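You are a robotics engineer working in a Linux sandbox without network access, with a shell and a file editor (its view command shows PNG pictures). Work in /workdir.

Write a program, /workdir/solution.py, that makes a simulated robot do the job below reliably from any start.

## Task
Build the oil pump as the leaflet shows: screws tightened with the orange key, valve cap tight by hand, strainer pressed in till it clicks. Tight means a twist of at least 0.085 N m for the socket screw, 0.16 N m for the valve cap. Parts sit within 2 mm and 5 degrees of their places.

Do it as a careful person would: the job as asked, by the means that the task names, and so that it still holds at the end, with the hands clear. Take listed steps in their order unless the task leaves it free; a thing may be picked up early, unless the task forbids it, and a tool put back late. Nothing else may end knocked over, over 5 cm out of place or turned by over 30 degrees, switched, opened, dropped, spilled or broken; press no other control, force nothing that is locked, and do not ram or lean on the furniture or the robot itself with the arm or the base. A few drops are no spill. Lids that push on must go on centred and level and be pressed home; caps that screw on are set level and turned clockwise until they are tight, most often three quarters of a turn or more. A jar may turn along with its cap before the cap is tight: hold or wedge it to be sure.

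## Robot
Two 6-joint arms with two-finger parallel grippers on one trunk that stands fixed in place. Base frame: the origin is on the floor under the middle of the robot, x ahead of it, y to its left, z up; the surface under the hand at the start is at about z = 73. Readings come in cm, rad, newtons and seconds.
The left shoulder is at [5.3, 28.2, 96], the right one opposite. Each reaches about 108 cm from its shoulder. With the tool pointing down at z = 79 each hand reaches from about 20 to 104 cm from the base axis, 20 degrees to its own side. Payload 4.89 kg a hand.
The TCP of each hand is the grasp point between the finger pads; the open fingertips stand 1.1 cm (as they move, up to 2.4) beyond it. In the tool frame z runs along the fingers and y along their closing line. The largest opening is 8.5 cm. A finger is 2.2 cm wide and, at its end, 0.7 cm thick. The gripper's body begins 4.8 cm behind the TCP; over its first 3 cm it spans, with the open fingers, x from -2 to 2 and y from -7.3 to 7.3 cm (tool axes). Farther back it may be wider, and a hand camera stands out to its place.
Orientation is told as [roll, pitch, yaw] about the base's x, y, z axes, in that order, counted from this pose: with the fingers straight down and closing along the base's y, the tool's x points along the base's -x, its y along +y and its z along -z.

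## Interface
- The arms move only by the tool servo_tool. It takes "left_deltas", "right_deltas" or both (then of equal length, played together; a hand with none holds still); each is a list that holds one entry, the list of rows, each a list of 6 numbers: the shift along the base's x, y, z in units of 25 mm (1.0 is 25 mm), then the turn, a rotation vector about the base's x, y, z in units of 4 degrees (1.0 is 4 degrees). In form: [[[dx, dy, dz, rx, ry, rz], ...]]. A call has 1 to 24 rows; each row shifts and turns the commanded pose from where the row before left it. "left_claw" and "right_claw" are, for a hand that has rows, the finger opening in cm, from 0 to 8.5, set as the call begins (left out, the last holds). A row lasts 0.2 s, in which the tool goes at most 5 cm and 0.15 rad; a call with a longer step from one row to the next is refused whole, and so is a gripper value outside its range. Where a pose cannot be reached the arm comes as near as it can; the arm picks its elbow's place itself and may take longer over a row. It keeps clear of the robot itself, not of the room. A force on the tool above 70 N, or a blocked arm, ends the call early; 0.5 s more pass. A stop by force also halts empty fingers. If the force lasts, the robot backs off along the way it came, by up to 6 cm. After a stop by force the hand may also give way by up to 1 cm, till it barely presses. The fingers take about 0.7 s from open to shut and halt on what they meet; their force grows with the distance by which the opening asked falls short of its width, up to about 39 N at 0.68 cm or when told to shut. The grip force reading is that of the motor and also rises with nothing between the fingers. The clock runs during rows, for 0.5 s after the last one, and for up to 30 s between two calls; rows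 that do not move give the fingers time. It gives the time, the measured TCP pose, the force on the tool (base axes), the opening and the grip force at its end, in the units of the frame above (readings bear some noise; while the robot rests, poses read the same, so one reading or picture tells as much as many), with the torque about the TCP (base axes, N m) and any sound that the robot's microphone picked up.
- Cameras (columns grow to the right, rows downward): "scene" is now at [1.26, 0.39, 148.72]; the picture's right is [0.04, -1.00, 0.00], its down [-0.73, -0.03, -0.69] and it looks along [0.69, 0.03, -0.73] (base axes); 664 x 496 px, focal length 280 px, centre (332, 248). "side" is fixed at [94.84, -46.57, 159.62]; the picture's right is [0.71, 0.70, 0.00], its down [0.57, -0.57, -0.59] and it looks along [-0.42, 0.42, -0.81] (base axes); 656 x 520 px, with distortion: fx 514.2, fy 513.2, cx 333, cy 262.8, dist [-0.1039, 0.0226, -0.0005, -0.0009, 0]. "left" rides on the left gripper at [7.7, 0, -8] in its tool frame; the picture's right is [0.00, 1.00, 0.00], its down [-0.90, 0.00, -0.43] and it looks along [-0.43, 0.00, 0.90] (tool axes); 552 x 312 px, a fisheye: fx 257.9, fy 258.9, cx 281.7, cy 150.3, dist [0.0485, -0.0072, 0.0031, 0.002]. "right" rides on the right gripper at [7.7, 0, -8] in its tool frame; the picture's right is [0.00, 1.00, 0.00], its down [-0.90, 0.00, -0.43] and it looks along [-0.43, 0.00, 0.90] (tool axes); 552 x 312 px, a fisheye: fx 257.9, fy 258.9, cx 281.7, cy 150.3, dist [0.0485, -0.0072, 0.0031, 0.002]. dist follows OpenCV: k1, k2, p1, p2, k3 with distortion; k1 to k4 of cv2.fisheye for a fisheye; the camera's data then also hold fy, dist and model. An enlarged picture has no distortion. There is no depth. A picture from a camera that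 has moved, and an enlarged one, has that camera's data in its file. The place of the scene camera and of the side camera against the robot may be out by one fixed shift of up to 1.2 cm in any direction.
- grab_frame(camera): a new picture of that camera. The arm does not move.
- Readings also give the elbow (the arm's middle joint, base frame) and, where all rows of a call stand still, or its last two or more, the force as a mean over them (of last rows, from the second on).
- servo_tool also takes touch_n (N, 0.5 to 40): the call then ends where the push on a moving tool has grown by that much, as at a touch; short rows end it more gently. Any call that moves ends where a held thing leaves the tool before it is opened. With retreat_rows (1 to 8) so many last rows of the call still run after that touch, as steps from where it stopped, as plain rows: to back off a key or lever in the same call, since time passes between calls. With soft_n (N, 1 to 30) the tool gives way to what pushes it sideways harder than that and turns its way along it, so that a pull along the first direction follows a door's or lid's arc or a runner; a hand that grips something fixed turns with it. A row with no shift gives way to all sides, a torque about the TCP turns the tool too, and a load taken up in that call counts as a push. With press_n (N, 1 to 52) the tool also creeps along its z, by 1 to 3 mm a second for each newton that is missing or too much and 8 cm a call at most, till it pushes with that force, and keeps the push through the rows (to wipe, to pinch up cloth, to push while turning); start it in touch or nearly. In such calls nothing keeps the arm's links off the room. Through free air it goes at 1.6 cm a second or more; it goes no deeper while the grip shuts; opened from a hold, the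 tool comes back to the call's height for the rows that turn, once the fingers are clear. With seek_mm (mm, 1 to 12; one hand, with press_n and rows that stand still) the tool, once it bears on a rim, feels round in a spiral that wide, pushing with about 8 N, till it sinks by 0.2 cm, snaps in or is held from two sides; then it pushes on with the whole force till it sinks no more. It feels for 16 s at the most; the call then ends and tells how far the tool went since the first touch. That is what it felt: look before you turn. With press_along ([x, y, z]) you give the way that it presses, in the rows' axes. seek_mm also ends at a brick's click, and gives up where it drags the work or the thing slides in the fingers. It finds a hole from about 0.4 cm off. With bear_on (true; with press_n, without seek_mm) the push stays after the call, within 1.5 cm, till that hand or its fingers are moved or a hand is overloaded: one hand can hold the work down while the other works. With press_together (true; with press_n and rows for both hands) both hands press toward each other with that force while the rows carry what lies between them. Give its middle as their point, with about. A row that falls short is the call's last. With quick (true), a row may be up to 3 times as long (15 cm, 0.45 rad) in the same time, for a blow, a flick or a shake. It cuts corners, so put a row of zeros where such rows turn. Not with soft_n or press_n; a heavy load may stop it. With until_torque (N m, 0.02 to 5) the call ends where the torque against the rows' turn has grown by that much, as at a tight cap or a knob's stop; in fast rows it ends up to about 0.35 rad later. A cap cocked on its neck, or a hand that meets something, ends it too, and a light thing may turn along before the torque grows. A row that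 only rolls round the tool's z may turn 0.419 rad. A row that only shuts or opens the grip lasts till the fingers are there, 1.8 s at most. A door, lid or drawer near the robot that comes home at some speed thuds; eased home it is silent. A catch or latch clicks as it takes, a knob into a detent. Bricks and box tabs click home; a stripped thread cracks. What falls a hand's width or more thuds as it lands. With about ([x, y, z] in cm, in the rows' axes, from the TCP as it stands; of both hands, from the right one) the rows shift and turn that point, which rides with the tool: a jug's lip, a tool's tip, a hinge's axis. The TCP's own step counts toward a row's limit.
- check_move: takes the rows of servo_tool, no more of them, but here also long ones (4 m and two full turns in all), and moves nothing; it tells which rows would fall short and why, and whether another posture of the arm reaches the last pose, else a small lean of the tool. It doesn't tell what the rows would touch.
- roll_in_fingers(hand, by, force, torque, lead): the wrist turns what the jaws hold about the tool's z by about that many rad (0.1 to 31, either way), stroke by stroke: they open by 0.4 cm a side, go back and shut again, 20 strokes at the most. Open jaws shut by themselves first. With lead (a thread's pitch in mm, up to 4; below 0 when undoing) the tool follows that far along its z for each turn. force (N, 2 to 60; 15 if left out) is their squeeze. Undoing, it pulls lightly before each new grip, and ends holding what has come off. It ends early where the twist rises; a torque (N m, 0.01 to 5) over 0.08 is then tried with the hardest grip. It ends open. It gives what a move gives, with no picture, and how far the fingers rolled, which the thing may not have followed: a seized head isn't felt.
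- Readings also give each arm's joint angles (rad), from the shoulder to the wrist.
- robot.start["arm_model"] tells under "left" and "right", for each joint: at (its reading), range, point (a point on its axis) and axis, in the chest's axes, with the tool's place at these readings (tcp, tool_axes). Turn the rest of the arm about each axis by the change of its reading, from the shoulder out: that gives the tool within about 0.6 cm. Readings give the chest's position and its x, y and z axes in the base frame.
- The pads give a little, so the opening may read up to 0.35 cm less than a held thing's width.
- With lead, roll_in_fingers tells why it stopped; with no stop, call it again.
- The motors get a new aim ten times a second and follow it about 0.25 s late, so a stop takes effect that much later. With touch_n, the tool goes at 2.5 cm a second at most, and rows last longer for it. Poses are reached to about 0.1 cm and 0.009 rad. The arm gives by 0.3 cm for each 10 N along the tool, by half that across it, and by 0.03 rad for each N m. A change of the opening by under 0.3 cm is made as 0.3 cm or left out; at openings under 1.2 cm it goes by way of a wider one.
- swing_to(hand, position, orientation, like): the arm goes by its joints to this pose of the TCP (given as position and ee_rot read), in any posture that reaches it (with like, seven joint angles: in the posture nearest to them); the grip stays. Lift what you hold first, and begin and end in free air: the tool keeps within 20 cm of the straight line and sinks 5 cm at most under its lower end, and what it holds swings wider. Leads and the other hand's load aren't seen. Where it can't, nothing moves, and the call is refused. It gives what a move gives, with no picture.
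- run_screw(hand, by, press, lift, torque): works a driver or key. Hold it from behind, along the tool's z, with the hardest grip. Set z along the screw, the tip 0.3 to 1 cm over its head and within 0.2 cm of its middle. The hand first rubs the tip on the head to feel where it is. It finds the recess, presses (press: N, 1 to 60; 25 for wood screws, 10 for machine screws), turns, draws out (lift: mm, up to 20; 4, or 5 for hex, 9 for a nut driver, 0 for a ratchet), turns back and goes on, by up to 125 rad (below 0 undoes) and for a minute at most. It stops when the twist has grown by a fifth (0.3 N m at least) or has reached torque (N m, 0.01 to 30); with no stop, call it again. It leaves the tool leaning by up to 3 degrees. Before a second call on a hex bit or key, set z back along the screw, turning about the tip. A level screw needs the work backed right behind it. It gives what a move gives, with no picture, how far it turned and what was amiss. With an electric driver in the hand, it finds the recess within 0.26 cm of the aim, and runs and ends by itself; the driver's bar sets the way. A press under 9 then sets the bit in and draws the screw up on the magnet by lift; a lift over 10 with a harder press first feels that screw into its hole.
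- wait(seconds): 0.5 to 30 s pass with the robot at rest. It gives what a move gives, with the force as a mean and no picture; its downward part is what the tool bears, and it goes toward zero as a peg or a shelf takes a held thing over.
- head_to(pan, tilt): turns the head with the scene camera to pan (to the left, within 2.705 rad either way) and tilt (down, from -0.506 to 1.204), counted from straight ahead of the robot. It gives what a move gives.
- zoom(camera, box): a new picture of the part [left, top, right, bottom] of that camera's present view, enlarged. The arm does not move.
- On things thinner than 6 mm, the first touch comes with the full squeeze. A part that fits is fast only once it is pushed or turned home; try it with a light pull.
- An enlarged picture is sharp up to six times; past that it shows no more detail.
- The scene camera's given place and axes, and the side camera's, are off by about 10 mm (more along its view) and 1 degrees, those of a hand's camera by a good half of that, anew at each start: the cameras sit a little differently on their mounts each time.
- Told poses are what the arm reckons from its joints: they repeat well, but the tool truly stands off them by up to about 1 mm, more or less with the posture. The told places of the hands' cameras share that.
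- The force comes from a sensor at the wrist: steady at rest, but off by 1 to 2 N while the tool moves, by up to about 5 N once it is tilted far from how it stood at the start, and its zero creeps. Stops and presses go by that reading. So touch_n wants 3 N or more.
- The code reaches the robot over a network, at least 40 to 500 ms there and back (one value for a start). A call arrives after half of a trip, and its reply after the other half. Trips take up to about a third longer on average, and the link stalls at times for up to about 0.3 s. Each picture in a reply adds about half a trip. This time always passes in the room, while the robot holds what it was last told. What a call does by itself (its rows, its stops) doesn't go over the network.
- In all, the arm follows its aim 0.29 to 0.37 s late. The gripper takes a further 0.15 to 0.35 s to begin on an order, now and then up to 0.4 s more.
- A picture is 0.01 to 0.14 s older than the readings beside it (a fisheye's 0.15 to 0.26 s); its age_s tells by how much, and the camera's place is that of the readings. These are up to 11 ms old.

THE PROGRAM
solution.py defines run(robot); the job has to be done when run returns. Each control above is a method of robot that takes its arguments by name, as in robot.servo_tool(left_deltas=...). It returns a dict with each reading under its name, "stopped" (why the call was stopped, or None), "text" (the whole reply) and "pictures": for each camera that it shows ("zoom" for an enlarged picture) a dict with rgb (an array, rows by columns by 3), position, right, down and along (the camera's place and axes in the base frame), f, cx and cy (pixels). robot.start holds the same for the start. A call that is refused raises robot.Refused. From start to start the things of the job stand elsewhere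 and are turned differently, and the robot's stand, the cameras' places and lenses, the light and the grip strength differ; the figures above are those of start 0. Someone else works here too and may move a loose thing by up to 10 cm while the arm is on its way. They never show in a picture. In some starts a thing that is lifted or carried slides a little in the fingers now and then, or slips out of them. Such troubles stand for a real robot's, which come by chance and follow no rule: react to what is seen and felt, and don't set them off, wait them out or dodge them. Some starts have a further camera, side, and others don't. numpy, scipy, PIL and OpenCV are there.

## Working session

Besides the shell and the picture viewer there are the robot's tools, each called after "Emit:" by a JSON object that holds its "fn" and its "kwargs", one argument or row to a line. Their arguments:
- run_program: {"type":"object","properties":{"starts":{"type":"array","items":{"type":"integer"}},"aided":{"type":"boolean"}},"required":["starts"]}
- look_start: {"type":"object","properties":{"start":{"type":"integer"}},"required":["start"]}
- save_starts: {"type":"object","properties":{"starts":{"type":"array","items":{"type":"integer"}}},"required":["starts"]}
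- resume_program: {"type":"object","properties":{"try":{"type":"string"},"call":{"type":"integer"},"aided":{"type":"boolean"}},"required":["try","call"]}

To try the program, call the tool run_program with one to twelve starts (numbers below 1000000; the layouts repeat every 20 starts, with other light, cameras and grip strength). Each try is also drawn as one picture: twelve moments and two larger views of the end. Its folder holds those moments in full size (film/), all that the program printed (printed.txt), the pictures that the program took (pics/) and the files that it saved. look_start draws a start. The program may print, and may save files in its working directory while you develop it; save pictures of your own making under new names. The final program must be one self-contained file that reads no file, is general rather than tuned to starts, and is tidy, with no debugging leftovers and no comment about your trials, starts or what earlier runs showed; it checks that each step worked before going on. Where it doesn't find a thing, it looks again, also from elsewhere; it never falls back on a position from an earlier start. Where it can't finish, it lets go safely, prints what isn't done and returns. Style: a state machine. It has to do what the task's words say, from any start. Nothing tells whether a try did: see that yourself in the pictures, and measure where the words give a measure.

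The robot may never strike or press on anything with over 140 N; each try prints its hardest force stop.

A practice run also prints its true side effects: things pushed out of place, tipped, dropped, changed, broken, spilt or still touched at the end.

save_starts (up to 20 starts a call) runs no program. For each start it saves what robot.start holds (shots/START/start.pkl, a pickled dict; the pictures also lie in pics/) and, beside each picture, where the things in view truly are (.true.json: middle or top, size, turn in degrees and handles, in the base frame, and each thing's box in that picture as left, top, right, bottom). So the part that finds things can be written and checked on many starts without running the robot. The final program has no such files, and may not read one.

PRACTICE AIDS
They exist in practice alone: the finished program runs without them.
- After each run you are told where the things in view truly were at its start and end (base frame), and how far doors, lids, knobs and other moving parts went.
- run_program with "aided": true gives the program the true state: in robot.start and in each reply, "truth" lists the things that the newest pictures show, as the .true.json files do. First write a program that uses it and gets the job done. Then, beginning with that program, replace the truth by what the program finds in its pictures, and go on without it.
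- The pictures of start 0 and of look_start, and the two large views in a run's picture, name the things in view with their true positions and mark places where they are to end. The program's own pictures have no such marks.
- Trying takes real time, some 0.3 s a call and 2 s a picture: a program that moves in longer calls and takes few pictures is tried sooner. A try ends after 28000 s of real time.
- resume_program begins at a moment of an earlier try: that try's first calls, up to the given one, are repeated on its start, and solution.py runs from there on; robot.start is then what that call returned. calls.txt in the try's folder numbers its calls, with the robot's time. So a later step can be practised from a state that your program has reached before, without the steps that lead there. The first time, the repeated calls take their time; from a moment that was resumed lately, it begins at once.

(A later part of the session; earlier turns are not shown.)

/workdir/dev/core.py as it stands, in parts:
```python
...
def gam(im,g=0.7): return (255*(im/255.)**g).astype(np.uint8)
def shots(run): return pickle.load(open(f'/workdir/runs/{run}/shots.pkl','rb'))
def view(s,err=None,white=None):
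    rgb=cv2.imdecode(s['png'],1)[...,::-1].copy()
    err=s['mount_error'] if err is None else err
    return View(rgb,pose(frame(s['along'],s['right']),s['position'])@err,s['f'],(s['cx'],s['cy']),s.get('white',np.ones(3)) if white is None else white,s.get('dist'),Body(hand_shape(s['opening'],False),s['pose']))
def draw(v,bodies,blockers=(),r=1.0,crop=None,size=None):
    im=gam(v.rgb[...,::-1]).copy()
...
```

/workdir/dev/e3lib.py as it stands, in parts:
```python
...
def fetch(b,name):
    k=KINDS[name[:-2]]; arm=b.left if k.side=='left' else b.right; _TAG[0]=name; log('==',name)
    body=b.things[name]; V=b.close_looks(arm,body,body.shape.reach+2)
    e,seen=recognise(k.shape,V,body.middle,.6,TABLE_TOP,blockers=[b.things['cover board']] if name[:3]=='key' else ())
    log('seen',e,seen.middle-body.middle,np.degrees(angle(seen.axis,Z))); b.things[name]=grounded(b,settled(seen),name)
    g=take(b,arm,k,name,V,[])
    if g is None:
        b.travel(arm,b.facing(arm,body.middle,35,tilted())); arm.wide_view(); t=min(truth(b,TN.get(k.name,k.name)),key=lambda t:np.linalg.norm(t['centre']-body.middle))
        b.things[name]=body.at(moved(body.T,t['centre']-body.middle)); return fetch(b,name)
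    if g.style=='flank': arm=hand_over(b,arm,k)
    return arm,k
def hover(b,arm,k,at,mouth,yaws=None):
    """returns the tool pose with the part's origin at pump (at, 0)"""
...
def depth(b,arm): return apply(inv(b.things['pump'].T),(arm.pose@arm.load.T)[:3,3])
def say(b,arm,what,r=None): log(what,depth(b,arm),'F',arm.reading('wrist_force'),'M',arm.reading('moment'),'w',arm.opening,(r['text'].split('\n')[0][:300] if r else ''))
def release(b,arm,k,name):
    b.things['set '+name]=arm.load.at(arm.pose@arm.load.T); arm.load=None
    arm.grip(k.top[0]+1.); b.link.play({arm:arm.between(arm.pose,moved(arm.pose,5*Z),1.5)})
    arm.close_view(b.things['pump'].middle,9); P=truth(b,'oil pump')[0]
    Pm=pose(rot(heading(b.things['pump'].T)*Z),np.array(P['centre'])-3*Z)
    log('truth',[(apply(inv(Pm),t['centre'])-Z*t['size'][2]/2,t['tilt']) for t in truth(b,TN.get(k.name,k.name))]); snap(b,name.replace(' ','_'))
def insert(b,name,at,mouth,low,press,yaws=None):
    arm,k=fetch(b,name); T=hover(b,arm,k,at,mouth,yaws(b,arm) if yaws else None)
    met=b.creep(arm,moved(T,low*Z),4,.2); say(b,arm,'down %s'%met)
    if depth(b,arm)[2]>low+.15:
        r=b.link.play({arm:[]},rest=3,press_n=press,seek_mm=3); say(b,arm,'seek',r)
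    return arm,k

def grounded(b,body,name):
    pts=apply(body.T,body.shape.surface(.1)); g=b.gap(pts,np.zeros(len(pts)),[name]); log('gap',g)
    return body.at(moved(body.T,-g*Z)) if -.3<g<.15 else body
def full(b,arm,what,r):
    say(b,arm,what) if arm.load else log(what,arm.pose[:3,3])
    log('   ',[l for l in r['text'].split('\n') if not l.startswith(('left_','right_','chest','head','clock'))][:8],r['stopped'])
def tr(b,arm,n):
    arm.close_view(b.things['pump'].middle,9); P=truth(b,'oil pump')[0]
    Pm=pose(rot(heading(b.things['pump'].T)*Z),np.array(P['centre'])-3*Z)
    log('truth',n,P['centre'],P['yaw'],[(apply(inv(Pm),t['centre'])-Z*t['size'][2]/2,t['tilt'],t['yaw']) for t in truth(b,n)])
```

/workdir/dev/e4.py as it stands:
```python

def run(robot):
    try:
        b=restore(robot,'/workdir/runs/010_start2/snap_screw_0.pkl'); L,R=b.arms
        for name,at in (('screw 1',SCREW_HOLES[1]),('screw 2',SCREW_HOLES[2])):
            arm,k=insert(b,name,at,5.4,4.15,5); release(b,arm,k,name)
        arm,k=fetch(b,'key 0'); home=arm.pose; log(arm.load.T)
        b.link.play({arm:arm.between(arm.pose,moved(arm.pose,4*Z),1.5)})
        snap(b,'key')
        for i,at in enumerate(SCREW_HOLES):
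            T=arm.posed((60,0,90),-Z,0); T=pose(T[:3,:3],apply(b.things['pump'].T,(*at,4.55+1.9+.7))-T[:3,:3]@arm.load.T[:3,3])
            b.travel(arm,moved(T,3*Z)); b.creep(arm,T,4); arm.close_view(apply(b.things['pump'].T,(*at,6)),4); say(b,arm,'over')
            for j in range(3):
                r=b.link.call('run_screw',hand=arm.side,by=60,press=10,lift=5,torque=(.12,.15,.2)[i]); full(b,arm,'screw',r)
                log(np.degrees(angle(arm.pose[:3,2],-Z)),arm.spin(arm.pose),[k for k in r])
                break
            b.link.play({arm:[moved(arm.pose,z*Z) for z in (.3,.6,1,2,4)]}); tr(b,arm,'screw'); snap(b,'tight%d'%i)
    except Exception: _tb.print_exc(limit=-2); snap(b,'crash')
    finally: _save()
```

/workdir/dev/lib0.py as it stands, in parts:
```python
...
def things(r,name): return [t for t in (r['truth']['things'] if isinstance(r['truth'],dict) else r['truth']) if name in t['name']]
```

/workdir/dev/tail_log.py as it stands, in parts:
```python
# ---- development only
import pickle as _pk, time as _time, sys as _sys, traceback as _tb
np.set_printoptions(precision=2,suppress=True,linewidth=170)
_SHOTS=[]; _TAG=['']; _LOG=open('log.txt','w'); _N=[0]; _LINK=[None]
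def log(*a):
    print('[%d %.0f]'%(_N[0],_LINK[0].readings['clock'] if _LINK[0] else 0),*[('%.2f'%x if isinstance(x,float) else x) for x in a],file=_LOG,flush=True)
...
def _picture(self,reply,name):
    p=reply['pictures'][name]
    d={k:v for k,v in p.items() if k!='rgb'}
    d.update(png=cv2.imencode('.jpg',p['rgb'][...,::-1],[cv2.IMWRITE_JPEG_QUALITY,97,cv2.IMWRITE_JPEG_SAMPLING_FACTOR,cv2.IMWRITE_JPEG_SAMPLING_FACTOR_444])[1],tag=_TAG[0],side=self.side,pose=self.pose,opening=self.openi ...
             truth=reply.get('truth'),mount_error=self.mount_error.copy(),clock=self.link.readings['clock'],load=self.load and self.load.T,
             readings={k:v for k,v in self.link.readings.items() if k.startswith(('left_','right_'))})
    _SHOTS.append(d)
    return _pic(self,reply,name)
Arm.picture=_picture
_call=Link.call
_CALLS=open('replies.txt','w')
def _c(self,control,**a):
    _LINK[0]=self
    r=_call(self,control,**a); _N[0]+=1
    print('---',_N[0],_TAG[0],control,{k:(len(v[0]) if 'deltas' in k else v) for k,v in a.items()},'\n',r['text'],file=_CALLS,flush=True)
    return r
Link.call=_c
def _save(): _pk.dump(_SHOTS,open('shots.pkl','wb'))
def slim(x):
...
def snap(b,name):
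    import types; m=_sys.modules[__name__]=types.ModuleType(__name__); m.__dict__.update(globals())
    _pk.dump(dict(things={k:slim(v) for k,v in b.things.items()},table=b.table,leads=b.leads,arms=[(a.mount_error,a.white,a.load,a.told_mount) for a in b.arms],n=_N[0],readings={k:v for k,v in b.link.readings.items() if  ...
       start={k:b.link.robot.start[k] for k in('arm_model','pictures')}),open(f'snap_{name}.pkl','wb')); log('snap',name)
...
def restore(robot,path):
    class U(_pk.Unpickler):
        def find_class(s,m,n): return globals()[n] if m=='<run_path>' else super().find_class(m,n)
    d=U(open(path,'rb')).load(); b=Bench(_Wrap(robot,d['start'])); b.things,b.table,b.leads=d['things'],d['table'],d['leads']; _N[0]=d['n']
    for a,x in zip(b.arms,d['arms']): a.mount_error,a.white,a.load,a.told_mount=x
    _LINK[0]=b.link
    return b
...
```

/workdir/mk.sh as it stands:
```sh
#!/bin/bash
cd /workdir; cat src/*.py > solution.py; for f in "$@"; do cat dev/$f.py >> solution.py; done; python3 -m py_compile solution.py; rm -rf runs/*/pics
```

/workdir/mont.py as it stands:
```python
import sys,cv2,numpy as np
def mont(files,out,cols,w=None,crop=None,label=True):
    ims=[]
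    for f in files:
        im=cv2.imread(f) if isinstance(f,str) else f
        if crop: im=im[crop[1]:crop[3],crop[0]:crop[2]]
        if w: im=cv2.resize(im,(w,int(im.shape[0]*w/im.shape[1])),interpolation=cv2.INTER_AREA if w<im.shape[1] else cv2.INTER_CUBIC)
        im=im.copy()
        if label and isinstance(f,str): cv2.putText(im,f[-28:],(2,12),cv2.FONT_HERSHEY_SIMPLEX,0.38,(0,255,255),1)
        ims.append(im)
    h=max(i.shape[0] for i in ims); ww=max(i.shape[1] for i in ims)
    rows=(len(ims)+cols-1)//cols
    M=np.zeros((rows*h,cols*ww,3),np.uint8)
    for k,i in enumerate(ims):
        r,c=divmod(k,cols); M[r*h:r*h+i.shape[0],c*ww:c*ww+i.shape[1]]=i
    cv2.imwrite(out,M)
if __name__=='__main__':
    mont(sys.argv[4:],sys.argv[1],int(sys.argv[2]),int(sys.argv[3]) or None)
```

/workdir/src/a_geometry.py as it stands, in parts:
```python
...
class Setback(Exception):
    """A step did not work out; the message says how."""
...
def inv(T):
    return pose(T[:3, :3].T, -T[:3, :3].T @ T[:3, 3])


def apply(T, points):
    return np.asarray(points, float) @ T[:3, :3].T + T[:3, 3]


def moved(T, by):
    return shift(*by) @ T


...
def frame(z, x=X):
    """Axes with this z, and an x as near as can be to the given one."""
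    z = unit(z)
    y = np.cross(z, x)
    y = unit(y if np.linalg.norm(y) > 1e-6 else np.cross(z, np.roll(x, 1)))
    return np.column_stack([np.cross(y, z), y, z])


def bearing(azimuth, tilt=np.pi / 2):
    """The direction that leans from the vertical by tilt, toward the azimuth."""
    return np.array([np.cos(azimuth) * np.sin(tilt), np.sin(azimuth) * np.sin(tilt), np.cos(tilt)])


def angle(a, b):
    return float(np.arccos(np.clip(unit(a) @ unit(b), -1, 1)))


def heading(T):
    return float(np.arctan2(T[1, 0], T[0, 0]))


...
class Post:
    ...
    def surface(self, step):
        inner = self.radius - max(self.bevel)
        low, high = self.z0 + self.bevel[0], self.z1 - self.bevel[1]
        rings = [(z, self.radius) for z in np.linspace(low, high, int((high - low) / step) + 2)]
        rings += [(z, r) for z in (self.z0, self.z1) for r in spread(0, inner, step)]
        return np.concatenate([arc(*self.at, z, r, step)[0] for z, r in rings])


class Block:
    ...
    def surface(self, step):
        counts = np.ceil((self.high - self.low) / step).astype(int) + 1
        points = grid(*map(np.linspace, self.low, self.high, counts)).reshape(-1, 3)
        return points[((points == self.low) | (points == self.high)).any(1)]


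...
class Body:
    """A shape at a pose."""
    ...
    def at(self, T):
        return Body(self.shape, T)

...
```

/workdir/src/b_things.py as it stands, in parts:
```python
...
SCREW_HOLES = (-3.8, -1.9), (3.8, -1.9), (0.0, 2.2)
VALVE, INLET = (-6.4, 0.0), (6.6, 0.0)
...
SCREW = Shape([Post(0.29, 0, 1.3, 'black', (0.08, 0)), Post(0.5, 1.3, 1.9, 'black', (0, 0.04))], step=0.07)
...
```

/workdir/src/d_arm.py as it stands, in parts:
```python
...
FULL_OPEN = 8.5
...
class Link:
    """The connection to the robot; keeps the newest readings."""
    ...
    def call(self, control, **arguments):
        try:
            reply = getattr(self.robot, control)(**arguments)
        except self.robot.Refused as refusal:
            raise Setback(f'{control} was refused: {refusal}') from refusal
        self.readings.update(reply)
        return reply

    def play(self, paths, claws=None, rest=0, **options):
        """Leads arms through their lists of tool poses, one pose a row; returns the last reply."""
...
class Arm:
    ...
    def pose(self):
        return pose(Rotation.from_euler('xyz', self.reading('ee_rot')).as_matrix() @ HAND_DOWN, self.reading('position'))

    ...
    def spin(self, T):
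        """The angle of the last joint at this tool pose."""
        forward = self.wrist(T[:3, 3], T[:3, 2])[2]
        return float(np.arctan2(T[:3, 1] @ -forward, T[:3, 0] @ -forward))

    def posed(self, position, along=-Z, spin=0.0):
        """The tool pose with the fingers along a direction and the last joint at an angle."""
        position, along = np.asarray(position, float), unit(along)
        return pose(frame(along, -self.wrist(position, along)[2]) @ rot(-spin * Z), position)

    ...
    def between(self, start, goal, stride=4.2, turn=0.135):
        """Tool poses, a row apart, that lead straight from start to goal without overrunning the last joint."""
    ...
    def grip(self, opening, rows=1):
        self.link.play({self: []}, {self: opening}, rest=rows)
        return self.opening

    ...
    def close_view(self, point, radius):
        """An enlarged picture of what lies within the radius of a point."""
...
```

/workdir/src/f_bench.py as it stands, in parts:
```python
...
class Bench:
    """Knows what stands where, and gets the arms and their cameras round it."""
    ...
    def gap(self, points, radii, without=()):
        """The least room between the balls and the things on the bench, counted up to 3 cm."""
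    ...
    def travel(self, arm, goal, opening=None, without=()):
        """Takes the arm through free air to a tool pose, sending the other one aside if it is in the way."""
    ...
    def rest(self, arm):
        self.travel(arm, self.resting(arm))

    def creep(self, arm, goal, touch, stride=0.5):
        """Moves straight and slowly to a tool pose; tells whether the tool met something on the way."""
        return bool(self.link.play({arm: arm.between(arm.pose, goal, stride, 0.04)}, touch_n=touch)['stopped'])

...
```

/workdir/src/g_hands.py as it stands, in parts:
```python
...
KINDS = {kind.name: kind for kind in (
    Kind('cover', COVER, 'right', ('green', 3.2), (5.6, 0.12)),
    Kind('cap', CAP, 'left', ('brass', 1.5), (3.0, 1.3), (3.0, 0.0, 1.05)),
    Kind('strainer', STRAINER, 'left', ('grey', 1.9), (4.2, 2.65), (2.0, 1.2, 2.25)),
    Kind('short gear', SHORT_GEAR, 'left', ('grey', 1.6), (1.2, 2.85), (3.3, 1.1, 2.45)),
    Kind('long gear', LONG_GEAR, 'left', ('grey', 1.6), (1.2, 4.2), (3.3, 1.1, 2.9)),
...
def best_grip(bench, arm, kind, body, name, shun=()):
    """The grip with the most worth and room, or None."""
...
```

```bash
cd /workdir && cat runs/011_start2/log.txt runs/011_start2/printed.txt; tail -30 runs/011_start2/replies.txt | cut -c1-200; ls -la runs/011_start2
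```

```text
[268 463] == screw 1
[275 473] seen 0.87 [ 0.15  0.02 -0.2 ] 79.54
[275 473] gap -0.24
[277 479] == screw 1
[283 486] seen 0.86 [ 0.13  0.01 -0.14] 79.62
[283 486] gap -0.18
[285 493] == screw 1
[291 500] seen 0.89 [ 0.13 -0.01 -0.17] 78.78
[291 500] gap -0.22
[293 506] == screw 1
[299 513] seen 0.86 [ 0.12 -0.01 -0.18] 79.26
[299 513] gap -0.23
[301 520] == screw 1
[307 527] seen 0.85 [ 0.15  0.02 -0.18] 79.74
[307 527] gap -0.22
[309 533] == screw 1
[315 540] seen 0.83 [ 0.13  0.01 -0.19] 79.32
[315 540] gap -0.23
[317 546] == screw 1
[323 553] seen 0.80 [ 0.11  0.03 -0.16] 80.22
[323 553] gap -0.19
[325 560] == screw 1
[331 567] seen 0.86 [ 0.13  0.01 -0.16] 79.03
[331 567] gap -0.21
[333 573] == screw 1
[339 580] seen 0.84 [ 0.14  0.02 -0.2 ] 80.14
[339 580] gap -0.23
[341 587] == screw 1
[347 594] seen 0.87 [ 0.12 -0.02 -0.17] 78.64
[347 594] gap -0.22
[349 600] == screw 1
[355 606] seen 0.82 [ 0.14 -0.01 -0.16] 81.26
[355 606] gap -0.20
[357 613] == screw 1
[363 620] seen 0.89 [ 0.12 -0.01 -0.17] 78.70
[363 620] gap -0.22
[365 626] == screw 1
[371 632] seen 0.85 [ 0.14  0.02 -0.2 ] 79.43
[371 632] gap -0.24
[373 639] == screw 1
[379 645] seen 0.85 [ 0.15  0.04 -0.22] 79.39
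[379 645] gap -0.27
[381 652] == screw 1
[387 659] seen 0.81 [ 0.11  0.01 -0.12] 79.86
[387 659] gap -0.16
[389 665] == screw 1
[395 672] seen 0.86 [ 0.15  0.03 -0.21] 79.16
[395 672] gap -0.25
[397 678] == screw 1
[403 685] seen 0.83 [ 0.15 -0.01 -0.16] 81.96
[403 685] gap -0.20
[405 692] == screw 1
[411 699] seen 0.81 [ 0.11  0.   -0.15] 80.55
[411 699] gap -0.18
[413 706] == screw 1
[419 712] seen 0.86 [ 0.13  0.01 -0.18] 79.69
[419 712] gap -0.22
[421 719] == screw 1
[427 726] seen 0.88 [ 0.13  0.02 -0.13] 78.98
[427 726] gap -0.18
[429 732] == screw 1
[435 738] seen 0.82 [ 0.14  0.01 -0.18] 81.33
[435 738] gap -0.22
[437 745] == screw 1
[443 752] seen 0.82 [ 0.11 -0.   -0.15] 79.73
[443 752] gap -0.19
[445 758] == screw 1
[451 765] seen 0.84 [ 0.16  0.01 -0.23] 78.90
[451 765] gap -0.28
[453 771] == screw 1
[459 778] seen 0.87 [ 0.12  0.02 -0.13] 79.05
[459 778] gap -0.17
[461 784] == screw 1
[467 790] seen 0.79 [ 0.17  0.01 -0.22] 82.03
[467 790] gap -0.27
[469 797] == screw 1
[475 803] seen 0.84 [ 0.14  0.03 -0.16] 79.18
[475 803] gap -0.21
[477 810] == screw 1
[483 817] seen 0.88 [ 0.12  0.02 -0.11] 78.66
[483 817] gap -0.17
[485 824] == screw 1
[491 831] seen 0.90 [ 0.13  0.01 -0.15] 79.37
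[491 831] gap -0.19
[493 837] == screw 1
[499 844] seen 0.79 [ 0.19 -0.02 -0.22] 82.64
[499 844] gap -0.27
[501 851] == screw 1
[507 858] seen 0.86 [ 0.13  0.01 -0.18] 79.39
[507 858] gap -0.22
[509 864] == screw 1
[515 871] seen 0.86 [ 0.11 -0.01 -0.14] 79.23
[515 871] gap -0.18
[517 878] == screw 1
[523 884] seen 0.88 [ 0.16  0.01 -0.2 ] 79.34
[523 884] gap -0.24
[525 891] == screw 1
[531 898] seen 0.82 [ 0.12  0.01 -0.14] 80.42
[531 898] gap -0.18
[533 905] == screw 1
[539 912] seen 0.85 [ 0.15  0.01 -0.15] 79.58
[539 912] gap -0.19
[541 919] == screw 1
[547 926] seen 0.88 [ 0.12  0.   -0.15] 79.01
[547 926] gap -0.20
[549 934] == screw 1
[555 940] seen 0.81 [ 0.13  0.01 -0.21] 79.84
[555 940] gap -0.25
[557 947] == screw 1
[563 954] seen 0.83 [ 0.13 -0.   -0.19] 78.84
[563 954] gap -0.24
[565 961] == screw 1
[571 968] seen 0.91 [ 0.13  0.01 -0.1 ] 78.56
[571 968] gap -0.15
[573 975] == screw 1
[579 982] seen 0.93 [ 0.13  0.   -0.15] 79.13
[579 982] gap -0.20
[581 989] == screw 1
[587 996] seen 0.88 [ 0.12  0.   -0.14] 79.12
[587 996] gap -0.19
[589 1003] == screw 1
[595 1010] seen 0.83 [ 0.15  0.04 -0.18] 80.55
[595 1010] gap -0.22
[597 1017] == screw 1
[603 1024] seen 0.87 [ 0.14  0.02 -0.17] 79.43
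[603 1024] gap -0.21
[605 1030] == screw 1
[611 1037] seen 0.86 [ 0.12 -0.01 -0.14] 79.91
[611 1037] gap -0.17
[613 1044] == screw 1
[619 1050] seen 0.82 [ 0.13  0.02 -0.17] 79.94
[619 1050] gap -0.20
[621 1057] == screw 1
[627 1064] seen 0.88 [ 0.15  0.01 -0.19] 79.07
[627 1064] gap -0.23
[629 1071] == screw 1
[635 1077] seen 0.87 [ 0.14 -0.01 -0.17] 78.87
[635 1077] gap -0.22
[637 1084] == screw 1
[643 1091] seen 0.90 [ 0.11 -0.03 -0.17] 79.03
[643 1091] gap -0.21
[645 1097] == screw 1
[651 1104] seen 0.87 [ 0.12  0.01 -0.16] 79.56
[651 1104] gap -0.20
[653 1111] == screw 1
[659 1118] seen 0.85 [ 0.12  0.01 -0.15] 79.58
[659 1118] gap -0.19
[661 1124] == screw 1
[667 1131] seen 0.80 [ 0.14  0.03 -0.22] 79.79
[667 1131] gap -0.26
[669 1138] == screw 1
[675 1144] seen 0.86 [ 0.13  0.03 -0.13] 79.26
[675 1144] gap -0.18
[677 1150] == screw 1
[683 1157] seen 0.79 [ 0.13  0.   -0.15] 81.88
[683 1157] gap -0.20
[685 1164] == screw 1
[691 1171] seen 0.87 [ 0.1  -0.01 -0.11] 79.21
[691 1171] gap -0.16
[693 1177] == screw 1
[699 1184] seen 0.85 [ 0.15  0.03 -0.21] 79.43
[699 1184] gap -0.25
[701 1190] == screw 1
[707 1197] seen 0.90 [ 0.13  0.01 -0.17] 79.16
[707 1197] gap -0.21
[709 1203] == screw 1
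[715 1210] seen 0.92 [ 0.13 -0.01 -0.18] 79.39
[715 1210] gap -0.22
[717 1216] == screw 1
[723 1223] seen 0.89 [ 0.12 -0.02 -0.15] 79.31
[723 1223] gap -0.19
[725 1230] == screw 1
[731 1237] seen 0.83 [ 0.12  0.02 -0.12] 79.82
[731 1237] gap -0.16
[733 1244] == screw 1
[739 1251] seen 0.88 [ 0.14  0.02 -0.15] 78.96
[739 1251] gap -0.20
[741 1257] == screw 1
[747 1264] seen 0.85 [ 0.12  0.02 -0.17] 79.08
[747 1264] gap -0.22
[749 1271] == screw 1
[755 1278] seen 0.85 [ 0.12 -0.01 -0.2 ] 78.80
[755 1278] gap -0.25
[757 1284] == screw 1
[763 1291] seen 0.80 [ 0.14  0.01 -0.19] 80.98
[763 1291] gap -0.23
[765 1297] == screw 1
[771 1304] seen 0.82 [ 0.14  0.03 -0.18] 80.14
[771 1304] gap -0.22
[773 1311] == screw 1
[779 1318] seen 0.88 [ 0.13  0.01 -0.14] 79.23
[779 1318] gap -0.18
[781 1324] == screw 1
[787 1330] seen 0.87 [ 0.12 -0.   -0.14] 79.41
[787 1330] gap -0.18
[789 1337] == screw 1
[795 1344] seen 0.92 [ 0.13 -0.01 -0.16] 79.07
[795 1344] gap -0.21
[797 1350] == screw 1
[803 1357] seen 0.86 [ 0.19 -0.02 -0.2 ] 81.96
[803 1357] gap -0.24
[805 1364] == screw 1
[811 1370] seen 0.86 [ 0.11  0.01 -0.14] 79.64
[811 1370] gap -0.18
[813 1377] == screw 1
[819 1384] seen 0.83 [ 0.11  0.01 -0.15] 79.36
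[819 1384] gap -0.20
[821 1390] == screw 1
[827 1397] seen 0.86 [ 0.12 -0.01 -0.19] 79.02
[827 1397] gap -0.24
[829 1404] == screw 1
[835 1411] seen 0.84 [ 0.12  0.02 -0.17] 79.68
[835 1411] gap -0.21
[837 1417] == screw 1
[843 1424] seen 0.87 [ 0.15  0.02 -0.18] 79.09
[843 1424] gap -0.23
[845 1430] == screw 1
[851 1437] seen 0.85 [ 0.15  0.02 -0.21] 79.31
[851 1437] gap -0.25
[853 1443] == screw 1
[859 1450] seen 0.84 [ 0.13  0.02 -0.16] 79.80
[859 1450] gap -0.20
[861 1456] == screw 1
[867 1463] seen 0.89 [ 0.13 -0.02 -0.18] 80.20
[867 1463] gap -0.21
[869 1469] == screw 1
[875 1475] seen 0.85 [ 0.13  0.   -0.16] 79.49
[875 1475] gap -0.20
[877 1481] == screw 1
[883 1489] seen 0.84 [ 0.12  0.01 -0.14] 79.68
[883 1489] gap -0.18
[885 1495] == screw 1
[891 1501] seen 0.85 [ 0.16  0.01 -0.23] 79.30
[891 1501] gap -0.28
[893 1508] == screw 1
[899 1515] seen 0.89 [ 0.11 -0.01 -0.12] 79.60
[899 1515] gap -0.16
[901 1522] == screw 1
[907 1530] seen 0.92 [ 0.11 -0.01 -0.13] 79.35
[907 1530] gap -0.17
[909 1536] == screw 1
[915 1543] seen 0.81 [ 0.14  0.02 -0.22] 79.29
[915 1543] gap -0.26
[917 1550] == screw 1
[923 1557] seen 0.81 [ 0.14 -0.01 -0.16] 81.50
[923 1557] gap -0.21
[925 1564] == screw 1
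[931 1571] seen 0.86 [ 0.14  0.03 -0.15] 79.36
[931 1571] gap -0.19
[933 1578] == screw 1
[939 1585] seen 0.89 [ 0.12 -0.01 -0.14] 79.32
[939 1585] gap -0.19
[941 1592] == screw 1
[947 1599] seen 0.79 [ 0.12  0.01 -0.15] 80.16
[947 1599] gap -0.19
[949 1606] == screw 1
[955 1613] seen 0.90 [ 0.13  0.   -0.11] 79.11
[955 1613] gap -0.16
[957 1620] == screw 1
[963 1627] seen 0.92 [ 0.09 -0.   -0.09] 78.08
[963 1627] gap -0.15
[965 1634] == screw 1
[971 1640] seen 0.88 [ 0.12 -0.   -0.14] 79.02
[971 1640] gap -0.19
[973 1648] == screw 1
[979 1654] seen 0.83 [ 0.13  0.   -0.17] 80.28
[979 1654] gap -0.20
[981 1662] == screw 1
[987 1668] seen 0.85 [ 0.13  0.01 -0.17] 78.96
[987 1668] gap -0.22
[989 1675] == screw 1
[995 1682] seen 0.88 [ 0.15  0.01 -0.19] 78.82
[995 1682] gap -0.24
[997 1689] == screw 1
[1003 1696] seen 0.88 [ 0.12  0.01 -0.08] 79.09
[1003 1696] gap -0.13
[1005 1703] == screw 1
[1011 1710] seen 0.85 [ 0.13 -0.01 -0.19] 78.80
[1011 1710] gap -0.24
[1013 1717] == screw 1
[1019 1724] seen 0.83 [ 0.14  0.02 -0.18] 80.15
[1019 1724] gap -0.22
[1021 1730] == screw 1
[1027 1737] seen 0.83 [ 0.11  0.03 -0.14] 79.41
[1027 1737] gap -0.18
[1029 1744] == screw 1
[1035 1750] seen 0.82 [ 0.14  0.02 -0.21] 79.21
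[1035 1750] gap -0.26
[1037 1757] == screw 1
[1043 1764] seen 0.89 [ 0.13 -0.02 -0.17] 79.09
[1043 1764] gap -0.21
[1045 1771] == screw 1
[1051 1778] seen 0.84 [ 0.13  0.01 -0.19] 78.79
[1051 1778] gap -0.24
[1053 1785] == screw 1
[1059 1791] seen 0.83 [ 0.15  0.02 -0.19] 79.36
[1059 1791] gap -0.23
[1061 1798] == screw 1
[1067 1805] seen 0.83 [ 0.13  0.01 -0.14] 79.89
[1067 1805] gap -0.18
[1069 1812] == screw 1
[1075 1819] seen 0.87 [ 0.14  0.03 -0.12] 79.52
[1075 1819] gap -0.16
[1077 1826] == screw 1
[1083 1833] seen 0.90 [ 0.14  0.02 -0.13] 78.81
[1083 1833] gap -0.18
[1085 1840] == screw 1
[1091 1847] seen 0.88 [ 0.11  0.03 -0.12] 78.20
[1091 1847] gap -0.18
[1093 1854] == screw 1
[1099 1861] seen 0.85 [ 0.15  0.02 -0.17] 79.75
[1099 1861] gap -0.21
[1101 1868] == screw 1
[1107 1875] seen 0.84 [ 0.13  0.02 -0.13] 79.94
[1107 1875] gap -0.17
[1109 1882] == screw 1
[1115 1889] seen 0.83 [ 0.14  0.01 -0.19] 79.69
[1115 1889] gap -0.23
[1117 1896] == screw 1
[1123 1903] seen 0.84 [ 0.16  0.01 -0.26] 78.92
[1123 1903] gap -0.31
[1125 1910] == screw 1
[1131 1918] seen 0.87 [ 0.12 -0.01 -0.19] 78.88
[1131 1918] gap -0.23
[1133 1924] == screw 1
[1139 1931] seen 0.82 [ 0.13  0.01 -0.18] 80.14
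[1139 1931] gap -0.21
[1141 1938] == screw 1
[1147 1945] seen 0.85 [ 0.12  0.   -0.13] 79.69
[1147 1945] gap -0.17
[1149 1952] == screw 1
[1155 1959] seen 0.84 [ 0.14  0.02 -0.19] 79.63
[1155 1959] gap -0.23
[1157 1966] == screw 1
[1163 1973] seen 0.89 [ 0.12 -0.01 -0.16] 80.20
[1163 1973] gap -0.19
[1165 1980] == screw 1
[1171 1987] seen 0.79 [ 0.12  0.03 -0.18] 79.76
[1171 1987] gap -0.21
[1173 1994] == screw 1
[1179 2001] seen 0.82 [ 0.11  0.   -0.19] 78.83
[1179 2001] gap -0.24
[1181 2008] == screw 1
[1187 2015] seen 0.83 [ 0.12  0.02 -0.16] 79.58
[1187 2015] gap -0.20
[1189 2022] == screw 1
[1195 2029] seen 0.85 [ 0.13  0.02 -0.17] 79.91
[1195 2029] gap -0.20
[1197 2036] == screw 1
[1203 2043] seen 0.85 [ 0.12  0.   -0.13] 79.32
[1203 2043] gap -0.18
[1205 2050] == screw 1
[1211 2057] seen 0.85 [ 0.12  0.02 -0.14] 79.67
[1211 2057] gap -0.18
[1213 2064] == screw 1
[1219 2071] seen 0.84 [ 0.11  0.02 -0.1 ] 78.66
[1219 2071] gap -0.16
[1221 2078] == screw 1
[1227 2085] seen 0.82 [ 0.14  0.01 -0.18] 80.75
[1227 2085] gap -0.21
[1229 2092] == screw 1
[1235 2098] seen 0.82 [ 0.12 -0.   -0.17] 80.11
[1235 2098] gap -0.20
[1237 2105] == screw 1
[1243 2112] seen 0.82 [ 0.13  0.01 -0.21] 79.85
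[1243 2112] gap -0.24
[1245 2119] == screw 1
[1251 2126] seen 0.84 [ 0.14  0.02 -0.2 ] 78.96
[1251 2126] gap -0.25
[1253 2132] == screw 1
[1259 2139] seen 0.83 [ 0.13  0.   -0.16] 80.39
[1259 2139] gap -0.19
[1261 2146] == screw 1
[1267 2153] seen 0.86 [ 0.15  0.02 -0.18] 79.06
[1267 2153] gap -0.23
[1269 2159] == screw 1
[1275 2166] seen 0.84 [ 0.14  0.01 -0.17] 79.90
[1275 2166] gap -0.21
[1277 2172] == screw 1
[1283 2179] seen 0.81 [ 0.12 -0.   -0.18] 79.05
[1283 2179] gap -0.23
[1285 2185] == screw 1
[1291 2192] seen 0.84 [ 0.16  0.02 -0.21] 79.04
[1291 2192] gap -0.26
[1293 2198] == screw 1
[1299 2205] seen 0.83 [ 0.14  0.01 -0.19] 79.48
[1299 2205] gap -0.23
[1301 2211] == screw 1
[1307 2218] seen 0.82 [ 0.11  0.02 -0.13] 79.34
[1307 2218] gap -0.17
[1309 2224] == screw 1
[1315 2230] seen 0.83 [ 0.13  0.01 -0.18] 78.80
[1315 2230] gap -0.23
[1317 2237] == screw 1
[1323 2243] seen 0.89 [ 0.12  0.01 -0.13] 77.63
[1323 2243] gap -0.20
[1325 2250] == screw 1
[1331 2256] seen 0.84 [ 0.14  0.02 -0.18] 79.81
[1331 2256] gap -0.21
[1333 2263] == screw 1
[1339 2269] seen 0.87 [ 0.13  0.01 -0.15] 79.42
[1339 2269] gap -0.20
[1341 2275] == screw 1
[1347 2282] seen 0.84 [ 0.14  0.01 -0.18] 79.84
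[1347 2282] gap -0.22
[1349 2288] == screw 1
[1355 2295] seen 0.88 [ 0.15  0.03 -0.14] 78.99
[1355 2295] gap -0.19
[1357 2302] == screw 1
[1363 2309] seen 0.82 [ 0.15  0.02 -0.17] 81.04
[1363 2309] gap -0.21
[1365 2316] == screw 1
[1371 2323] seen 0.88 [ 0.12  0.   -0.16] 79.54
[1371 2323] gap -0.20
[1373 2330] == screw 1
[1379 2336] seen 0.81 [ 0.14  0.01 -0.15] 81.39
[1379 2336] gap -0.19
[1381 2343] == screw 1
[1387 2350] seen 0.81 [ 0.13  0.02 -0.19] 80.03
[1387 2350] gap -0.23
[1389 2357] == screw 1
[1395 2364] seen 0.84 [ 0.15  0.02 -0.21] 79.10
[1395 2364] gap -0.26
[1397 2371] == screw 1
[1403 2377] seen 0.88 [ 0.14  0.01 -0.15] 79.01
[1403 2377] gap -0.20
[1405 2384] == screw 1
[1411 2390] seen 0.86 [ 0.15  0.02 -0.16] 79.41
[1411 2390] gap -0.20
[1413 2397] == screw 1
[1419 2404] seen 0.82 [ 0.13  0.02 -0.18] 79.80
[1419 2404] gap -0.21
[1421 2411] == screw 1
[1427 2418] seen 0.85 [ 0.13 -0.01 -0.19] 80.02
[1427 2418] gap -0.22
[1429 2425] == screw 1
[1435 2431] seen 0.85 [ 0.14 -0.   -0.21] 79.08
[1435 2431] gap -0.26
[1437 2438] == screw 1
[1443 2445] seen 0.85 [ 0.12  0.01 -0.17] 79.25
[1443 2445] gap -0.21
[1445 2451] == screw 1
[1451 2458] seen 0.86 [ 0.13 -0.02 -0.21] 79.79
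[1451 2458] gap -0.25
[1453 2465] == screw 1
[1459 2472] seen 0.89 [ 0.12 -0.   -0.2 ] 78.83
[1459 2472] gap -0.25
[1461 2478] == screw 1
[1467 2485] seen 0.83 [ 0.11  0.02 -0.08] 79.08
[1467 2485] gap -0.13
[1469 2492] == screw 1
[1475 2499] seen 0.82 [ 0.16  0.02 -0.15] 81.69
[1475 2499] gap -0.20
[1477 2506] == screw 1
[1483 2513] seen 0.94 [ 0.16  0.05 -0.22] 78.58
[1483 2513] gap -0.27
[1485 2520] == screw 1
[1491 2527] seen 0.90 [ 0.14 -0.02 -0.19] 79.23
[1491 2527] gap -0.23
[1493 2534] == screw 1
right joints allow a turn about the tool's z of: [2.967, -3.142]
chest position: [0.0, -0.01, 95.99]
chest axes: [[1.0, 0.0, 0.0], [0.0, 1.0, 0.0], [0.0, 0.0, 1.0]]
head pan, tilt: [-0.007, 0.86]
--- 1497 screw 1 zoom {'camera': 'right', 'box': [168, 122, 260, 214]} 
 5.47 times; it has an f, cx and cy of its own
--- 1498 screw 1 servo_tool {'right_deltas': 4} 
 clock: 2541.3
left_position: [60.01, 1.33, 86.59]
left_ee_rot: [-0.021, 0.009, 1.3]
left_wrist_force: [0.0, 0.0, -0.4]
left_moment: [-0.01, 0.05, 0.04]
left_width: 1.99
left_finger_force: 0.0
left_joint angles: [0.445, 0.567, 0.0, 1.578, 2.166, 1.566, 1.745]
left_elbow: [26.31, 31.62, 131.89]
right_position: [60.6, -35.36, 84.87]
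right_ee_rot: [0.0, 0.001, -0.002]
right_wrist_force: [-1.1, 0.8, -1.6]
right_moment: [-0.13, -0.16, 0.0]
right_width: 8.48
right_finger_force: 0.0
right_joint angles: [-0.126, 0.354, 0.0, 1.969, 2.321, 1.571, -0.124]
right_elbow: [20.69, -43.19, 135.9]
right joints allow a turn about the tool's z of: [3.142, -2.793]
chest position: [0.0, -0.01, 95.99]
chest axes: [[1.0, -0.0001, 0.0], [0.0001, 1.0, -0.0001], [0.0, 0.0001, 1.0]]
head pan, tilt: [-0.007, 0.86]
--- 1499 screw 1 zoom {'camera': 'right', 'box': [303, 120, 395, 212]} 
 5.48 times; it has an f, cx and cy of its own
total 788
drwxr-xr-x  4 agent agent   4096 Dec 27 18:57 .
drwxr-xr-x 24 agent agent   4096 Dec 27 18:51 ..
drwxr-xr-x  2 agent agent  69632 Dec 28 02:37 .link
-rw-r--r--  1 agent agent  13858 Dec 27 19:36 log.txt
drwxr-xr-x  2 agent agent  40960 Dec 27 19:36 pics
-rw-r--r--  1 agent agent      0 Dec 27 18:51 printed.txt
-rw-r--r--  1 agent agent 577647 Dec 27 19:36 replies.txt
-rw-r--r--  1 agent agent  77368 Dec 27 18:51 solution.py
```

```bash
cd /workdir
dmesg 2>/dev/null | tail -3; free -m; ps aux --sort=-rss | head -5 | cut -c1-150; grep -E "seen|refit" runs/010_start2/log.txt | head -12; rm -rf runs/011_start2/pics
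cat > dev/t20.py <<'E'
from core import *
def load(path):
    class U(pickle.Unpickler):
        def find_class(s,m,n): return globals()[n] if m=='<run_path>' else super().find_class(m,n)
    d=U(open(path,'rb')).load()
    class Rb: pass
    r=Rb(); r.start={**d['readings'],**d['start']}
    b=Bench(r); b.things,b.table,b.leads=d['things'],d['table'],d['leads']
    for a,x in zip(b.arms,d['arms']): a.mount_error,a.white,a.load,a.told_mount=x
    return b
if __name__=='__main__':
    b=load('/workdir/runs/010_start2/snap_screw_0.pkl')
    for n,x in b.things.items(): print(n,x.T[:3,3],round(np.degrees(heading(x.T))))
    print(b.left.mount_error[:3,3],b.right.mount_error[:3,3])
E
cd dev && python3 t20.py
```

```text
               total        used        free      shared  buff/cache   available
Mem:            3984         274        3782          13         102        3710
Swap:              0           0           0
USER       PID %CPU %MEM    VSZ   RSS TTY      STAT START   TIME COMMAND
root         1  0.2  0.3  65040 13132 ?        S<Ll Dec27   1:23 /process_api --firecracker-init --addr 0.0.0.0:2024 --max-ws-buffer-size 32768 --bloc
agent     2984  0.0  0.1   7112  4240 ?        R    02:38   0:00 ps aux --sort=-rss
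agent      445  0.0  0.0   5992  3460 ?        Ss   Dec27   0:00 bash /dev/fd/3
[65 114] seen 0.90 [-0.04  0.03 -0.07] 0.07
[68 119] take top 2.50 refit [ 0.  0. -0.] 0.34 0.03
[77 130] seen 0.88 [-0.01  0.05  0.  ] 91.29
[80 135] take flank 4.40 refit [0.   0.   0.01] 0.48 0.54
[92 156] handover 0.75 2.30 seen [0.29 0.07 0.06] 0.20 0.50
[117 195] seen 1.01 [ 0.15  0.1  -0.19] 0.76
[120 199] take top 2.10 refit [ 0.06 -0.03 -0.02] 0.52 0.79
[142 232] seen 1.01 [ 0.04  0.05 -0.08] 179.39
[145 238] take flank 1.90 refit [ 0.01 -0.04 -0.02] 0.58 0.87
[158 262] handover 0.80 1.90 seen [ 0.15 -0.04 -0.04] 1.89 0.61
[184 311] seen 1.13 [ 0.06  0.02 -0.07] 10.83
[187 316] take top 6.90 refit [0.03 0.02 0.01] 0.67 0.82
pump [62.784  4.48  72.985] 23
gear board [70.2 30.2 73. ] -87
cover board [ 71.  -21.8  73. ] -88
table [0. 0. 0.] 0
wall [0. 0. 0.] 0
back wall [0. 0. 0.] 0
leaflet [87.8 11.  73. ] 0
cap 0 [78.7 35.  73.9] 154
strainer 0 [70.7   40.5   73.898] 16
spring 0 [79.6 29.9 73.9] 165
plunger 0 [76.  29.5 73.9] 28
screw 1 [ 62.9  -29.7   73.35] 31
screw 2 [ 58.8  -34.3   72.85] 127
key 0 [ 75.2 -29.2  73.9] -89
set long gear 0 [61.512  3.844 74.99 ] -21
set short gear 0 [64.312  5.    74.9  ] -176
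set pin 0 [58.962  4.821 76.186] 13
set pin 1 [65.405  7.564 76.421] -69
set cover 0 [62.86   4.497 77.413] 24
set screw 0 [60.057  1.279 77.68 ] 102
[-0.684  0.96   0.413] [ 0.244 -0.173  0.78 ]
```

```bash
cd /workdir/dev && cat > t21.py <<'E'
from t20 import *
import collections
b=load('/workdir/runs/010_start2/snap_screw_0.pkl'); R=b.right; k=KINDS['screw']
for az in range(0,360,30):
    A=frame(bearing(np.radians(az),np.radians(79))); body=Body(SCREW,pose(A,np.array([63.03,-29.69,74.3])-A@SCREW.middle))
    pts=apply(body.T,body.shape.surface(.1)); g=b.gap(pts,np.zeros(len(pts)),['screw 1']); body=body.at(moved(body.T,-g*Z))
    t=time.time(); g2=best_grip(b,R,k,body,'screw 1')
    print(az,round(g,2),g2 and (g2.opening,round(g2.worth,2),(body.T@g2.G)[:3,2]),round(time.time()-t,1))
print(apply(inv(b.things['cover board'].T),body.middle))
E
python3 t21.py
```

```text
0 -0.05 (1.6800000000000002, np.float64(1.21), array([-0.   ,  0.001, -1.   ])) 1.2
30 -0.05 None 3.9
60 -0.05 None 3.7
90 -0.05 None 3.8
120 -0.05 None 3.5
150 -0.05 None 3.4
180 -0.05 None 2.9
210 -0.05 None 3.2
240 -0.05 None 3.3
270 -0.05 None 3.2
300 -0.05 None 3.3
330 -0.05 None 3.2
[ 7.65  -8.2    1.349]
```

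```bash
cd /workdir/dev && cat > t22.py <<'E'
from core import *
S=shots('010_start2')
idx=[i for i,s in enumerate(S) if s['tag']=='screw 0']
print(len(idx))
ims=[cv2.resize(gam(view(S[i]).rgb[...,::-1]),(276,276)) for i in idx[-14:]]
cv2.imwrite('/workdir/v/a.png',np.vstack([np.hstack(ims[:5]),np.hstack(ims[5:10]),np.hstack(ims[10:14]+[ims[0]*0])]))
E
python3 t22.py
```

```text
25
```

View /workdir/v/a.png

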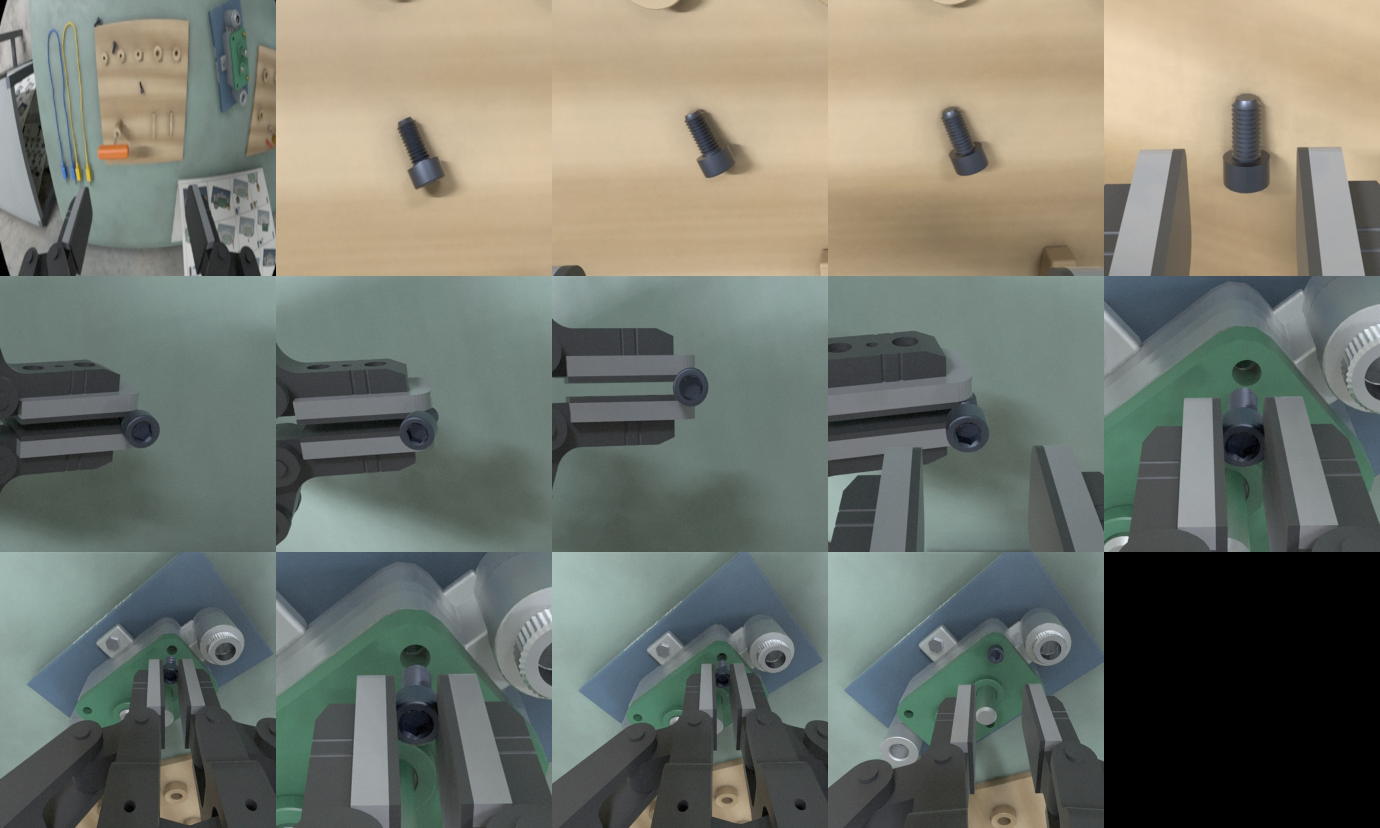

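```bash
cd /workdir && python3 - <<'E'
s=open('dev/tail_log.py').read()
s=s.replace("    _SHOTS.append(d)\n","    _pk.dump(d,_SHOTS); _SHOTS.flush()\n").replace("_SHOTS=[];","_SHOTS=open('shots.pkl','wb'); _T0=_time.time(); _LIMIT=[2400];")
s=s.replace("def _save(): _pk.dump(_SHOTS,open('shots.pkl','wb'))","def _save(): log('peak MB',_rs.getrusage(0).ru_maxrss//1024,'cpu',_time.process_time(),'wall',_time.time()-_T0)")
s=s.replace("import pickle as _pk,","import resource as _rs, pickle as _pk,")
s=s.replace("    _LINK[0]=self\n","    _LINK[0]=self\n    if _time.time()-_T0>_LIMIT[0] or _rs.getrusage(0).ru_maxrss>600000: raise _Guard('guard')\n")
s=s.replace("_call=Link.call","class _Guard(BaseException): pass\n_call=Link.call")
open('dev/tail_log.py','w').write(s)
s=open('dev/core.py').read()
s=s.replace("def shots(run): return pickle.load(open(f'/workdir/runs/{run}/shots.pkl','rb'))","""def shots(run):
    f=open(f'/workdir/runs/{run}/shots.pkl','rb'); out=[]
    while True:
        try: x=pickle.load(f)
        except Exception: return out
        out+=x if isinstance(x,list) else [x]""")
open('dev/core.py','w').write(s)
s=open('dev/e3lib.py').read()
a=s.index("    if g is None:"); z=s.index("    if g.style=='flank'")
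s=s[:a]+"    if g is None: raise Setback('no grip')\n"+s[z:]
s=s.replace("g=b.gap(pts,np.zeros(len(pts)),[name])","g=min(pts[:,2].min()-np.array([73,73.9]),key=abs)")
open('dev/e3lib.py','w').write(s)
open('dev/e4.py','w').write('''
def t_key(b):
    L,R=b.arms; b.rest(L)
    arm,k=fetch(b,'key 0'); home=moved(arm.pose,-3*Z); log(arm.load.T)
    b.link.play({arm:arm.between(arm.pose,moved(arm.pose,4*Z),1.5)})
    snap(b,'key')
    at=SCREW_HOLES[0]
    T=arm.posed((60,0,90),-Z,0); T=pose(T[:3,:3],apply(b.things['pump'].T,(*at,4.55+1.9+.7))-T[:3,:3]@arm.load.T[:3,3])
    b.travel(arm,moved(T,3*Z)); b.creep(arm,T,4); arm.close_view(apply(b.things['pump'].T,(*at,6)),4); say(b,arm,'over')
    try:
        P=L.posed((47,12,88),(0.5,-0.45,-0.6),0); b.travel(L,P,FULL_OPEN); L.close_view(apply(b.things['pump'].T,(*at,9)),8)
    except Setback as e: log(e)
    for j,tq in enumerate((.13,.13,.2)):
        r=b.link.call('run_screw',hand=arm.side,by=60,press=10,lift=5,torque=tq); full(b,arm,'screw',r)
        log(np.degrees(angle(arm.pose[:3,2],-Z)),arm.spin(arm.pose),[k for k in r if not k.startswith(('left','right'))])
        L.close_view(apply(b.things['pump'].T,(*at,9)),8)
        b.link.play({arm:[moved(arm.pose,z*Z) for z in (.3,.6,1,2)]}); tr(b,L,'screw')
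        T=moved(T,(depth(b,arm)[2]-2+.3+.7-7.15 if j==0 else 0)*Z); b.travel(arm,moved(T,1.5*Z)); b.creep(arm,T,4); say(b,arm,'over')
    b.link.play({arm:[moved(arm.pose,z*Z) for z in (.3,.6,1,2,4)]}); b.rest(L); snap(b,'tight')
    b.travel(arm,moved(home,5*Z)); arm.close_view(apply(home@arm.load.T,(0,0,4)),4)
    log('home',b.creep(arm,moved(home,-.1*Z),4,.3),arm.pose[:3,3]-home[:3,3]); arm.grip(4); b.things['key 0']=arm.load.at(arm.pose@arm.load.T); arm.load=None
    b.link.play({arm:[moved(arm.pose,z*Z) for z in (1,3,6)]}); b.rest(arm)
def t_plunger(b):
    arm,k=insert(b,'plunger 0',VALVE,6.0,2.9,6); release(b,arm,k,'plunger 0')
def t_spring(b):
    arm,k=insert(b,'spring 0',VALVE,6.5,4.0,4); release(b,arm,k,'spring 0')
def t_cap(b):
    arm,k=fetch(b,'cap 0'); T=hover(b,arm,k,VALVE,7.2)
    met=b.creep(arm,moved(T,4*Z),4,.2); say(b,arm,'down %s'%met)
    for f in (6,12):
        r=b.link.play({arm:[]},rest=4,press_n=f); full(b,arm,'press',r)
    snap(b,'cap_set')
    for j in range(3):
        r=b.link.call('roll_in_fingers',hand=arm.side,by=14,force=15,torque=.24,lead=1.0); full(b,arm,'roll',r); log([k for k in r if not k.startswith(('left','right'))]); tr(b,arm,'valve cap')
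    release(b,arm,k,'cap 0')
def t_strainer(b):
    arm,k=fetch(b,'strainer 0'); T=hover(b,arm,k,INLET,5.6)
    met=b.creep(arm,moved(T,4.2*Z),4,.2); say(b,arm,'down %s'%met)
    for f in (10,20,32):
        r=b.link.play({arm:[]},rest=5,press_n=f); full(b,arm,'press',r)
    r=b.link.play({arm:[moved(arm.pose,z*Z) for z in np.arange(1,12)*.1]},touch_n=4); full(b,arm,'pull',r)
    release(b,arm,k,'strainer 0')
def run(robot):
    try:
        b=restore(robot,'/workdir/runs/010_start2/snap_screw_0.pkl')
        for f in (t_key,t_plunger,t_spring,t_cap,t_strainer):
            try: f(b)
            except Exception:
                _tb.print_exc(limit=-2); snap(b,'crash')
                for a in b.arms:
                    if a.load: a.grip(8); a.load=None
                    b.link.play({a:[moved(a.pose,z*Z) for z in (1,3,6,10)]})
    except _Guard: print('guard')
    finally: _save()
''')
E
./mk.sh tail_log e3lib e4
```

```text
(no output)
```

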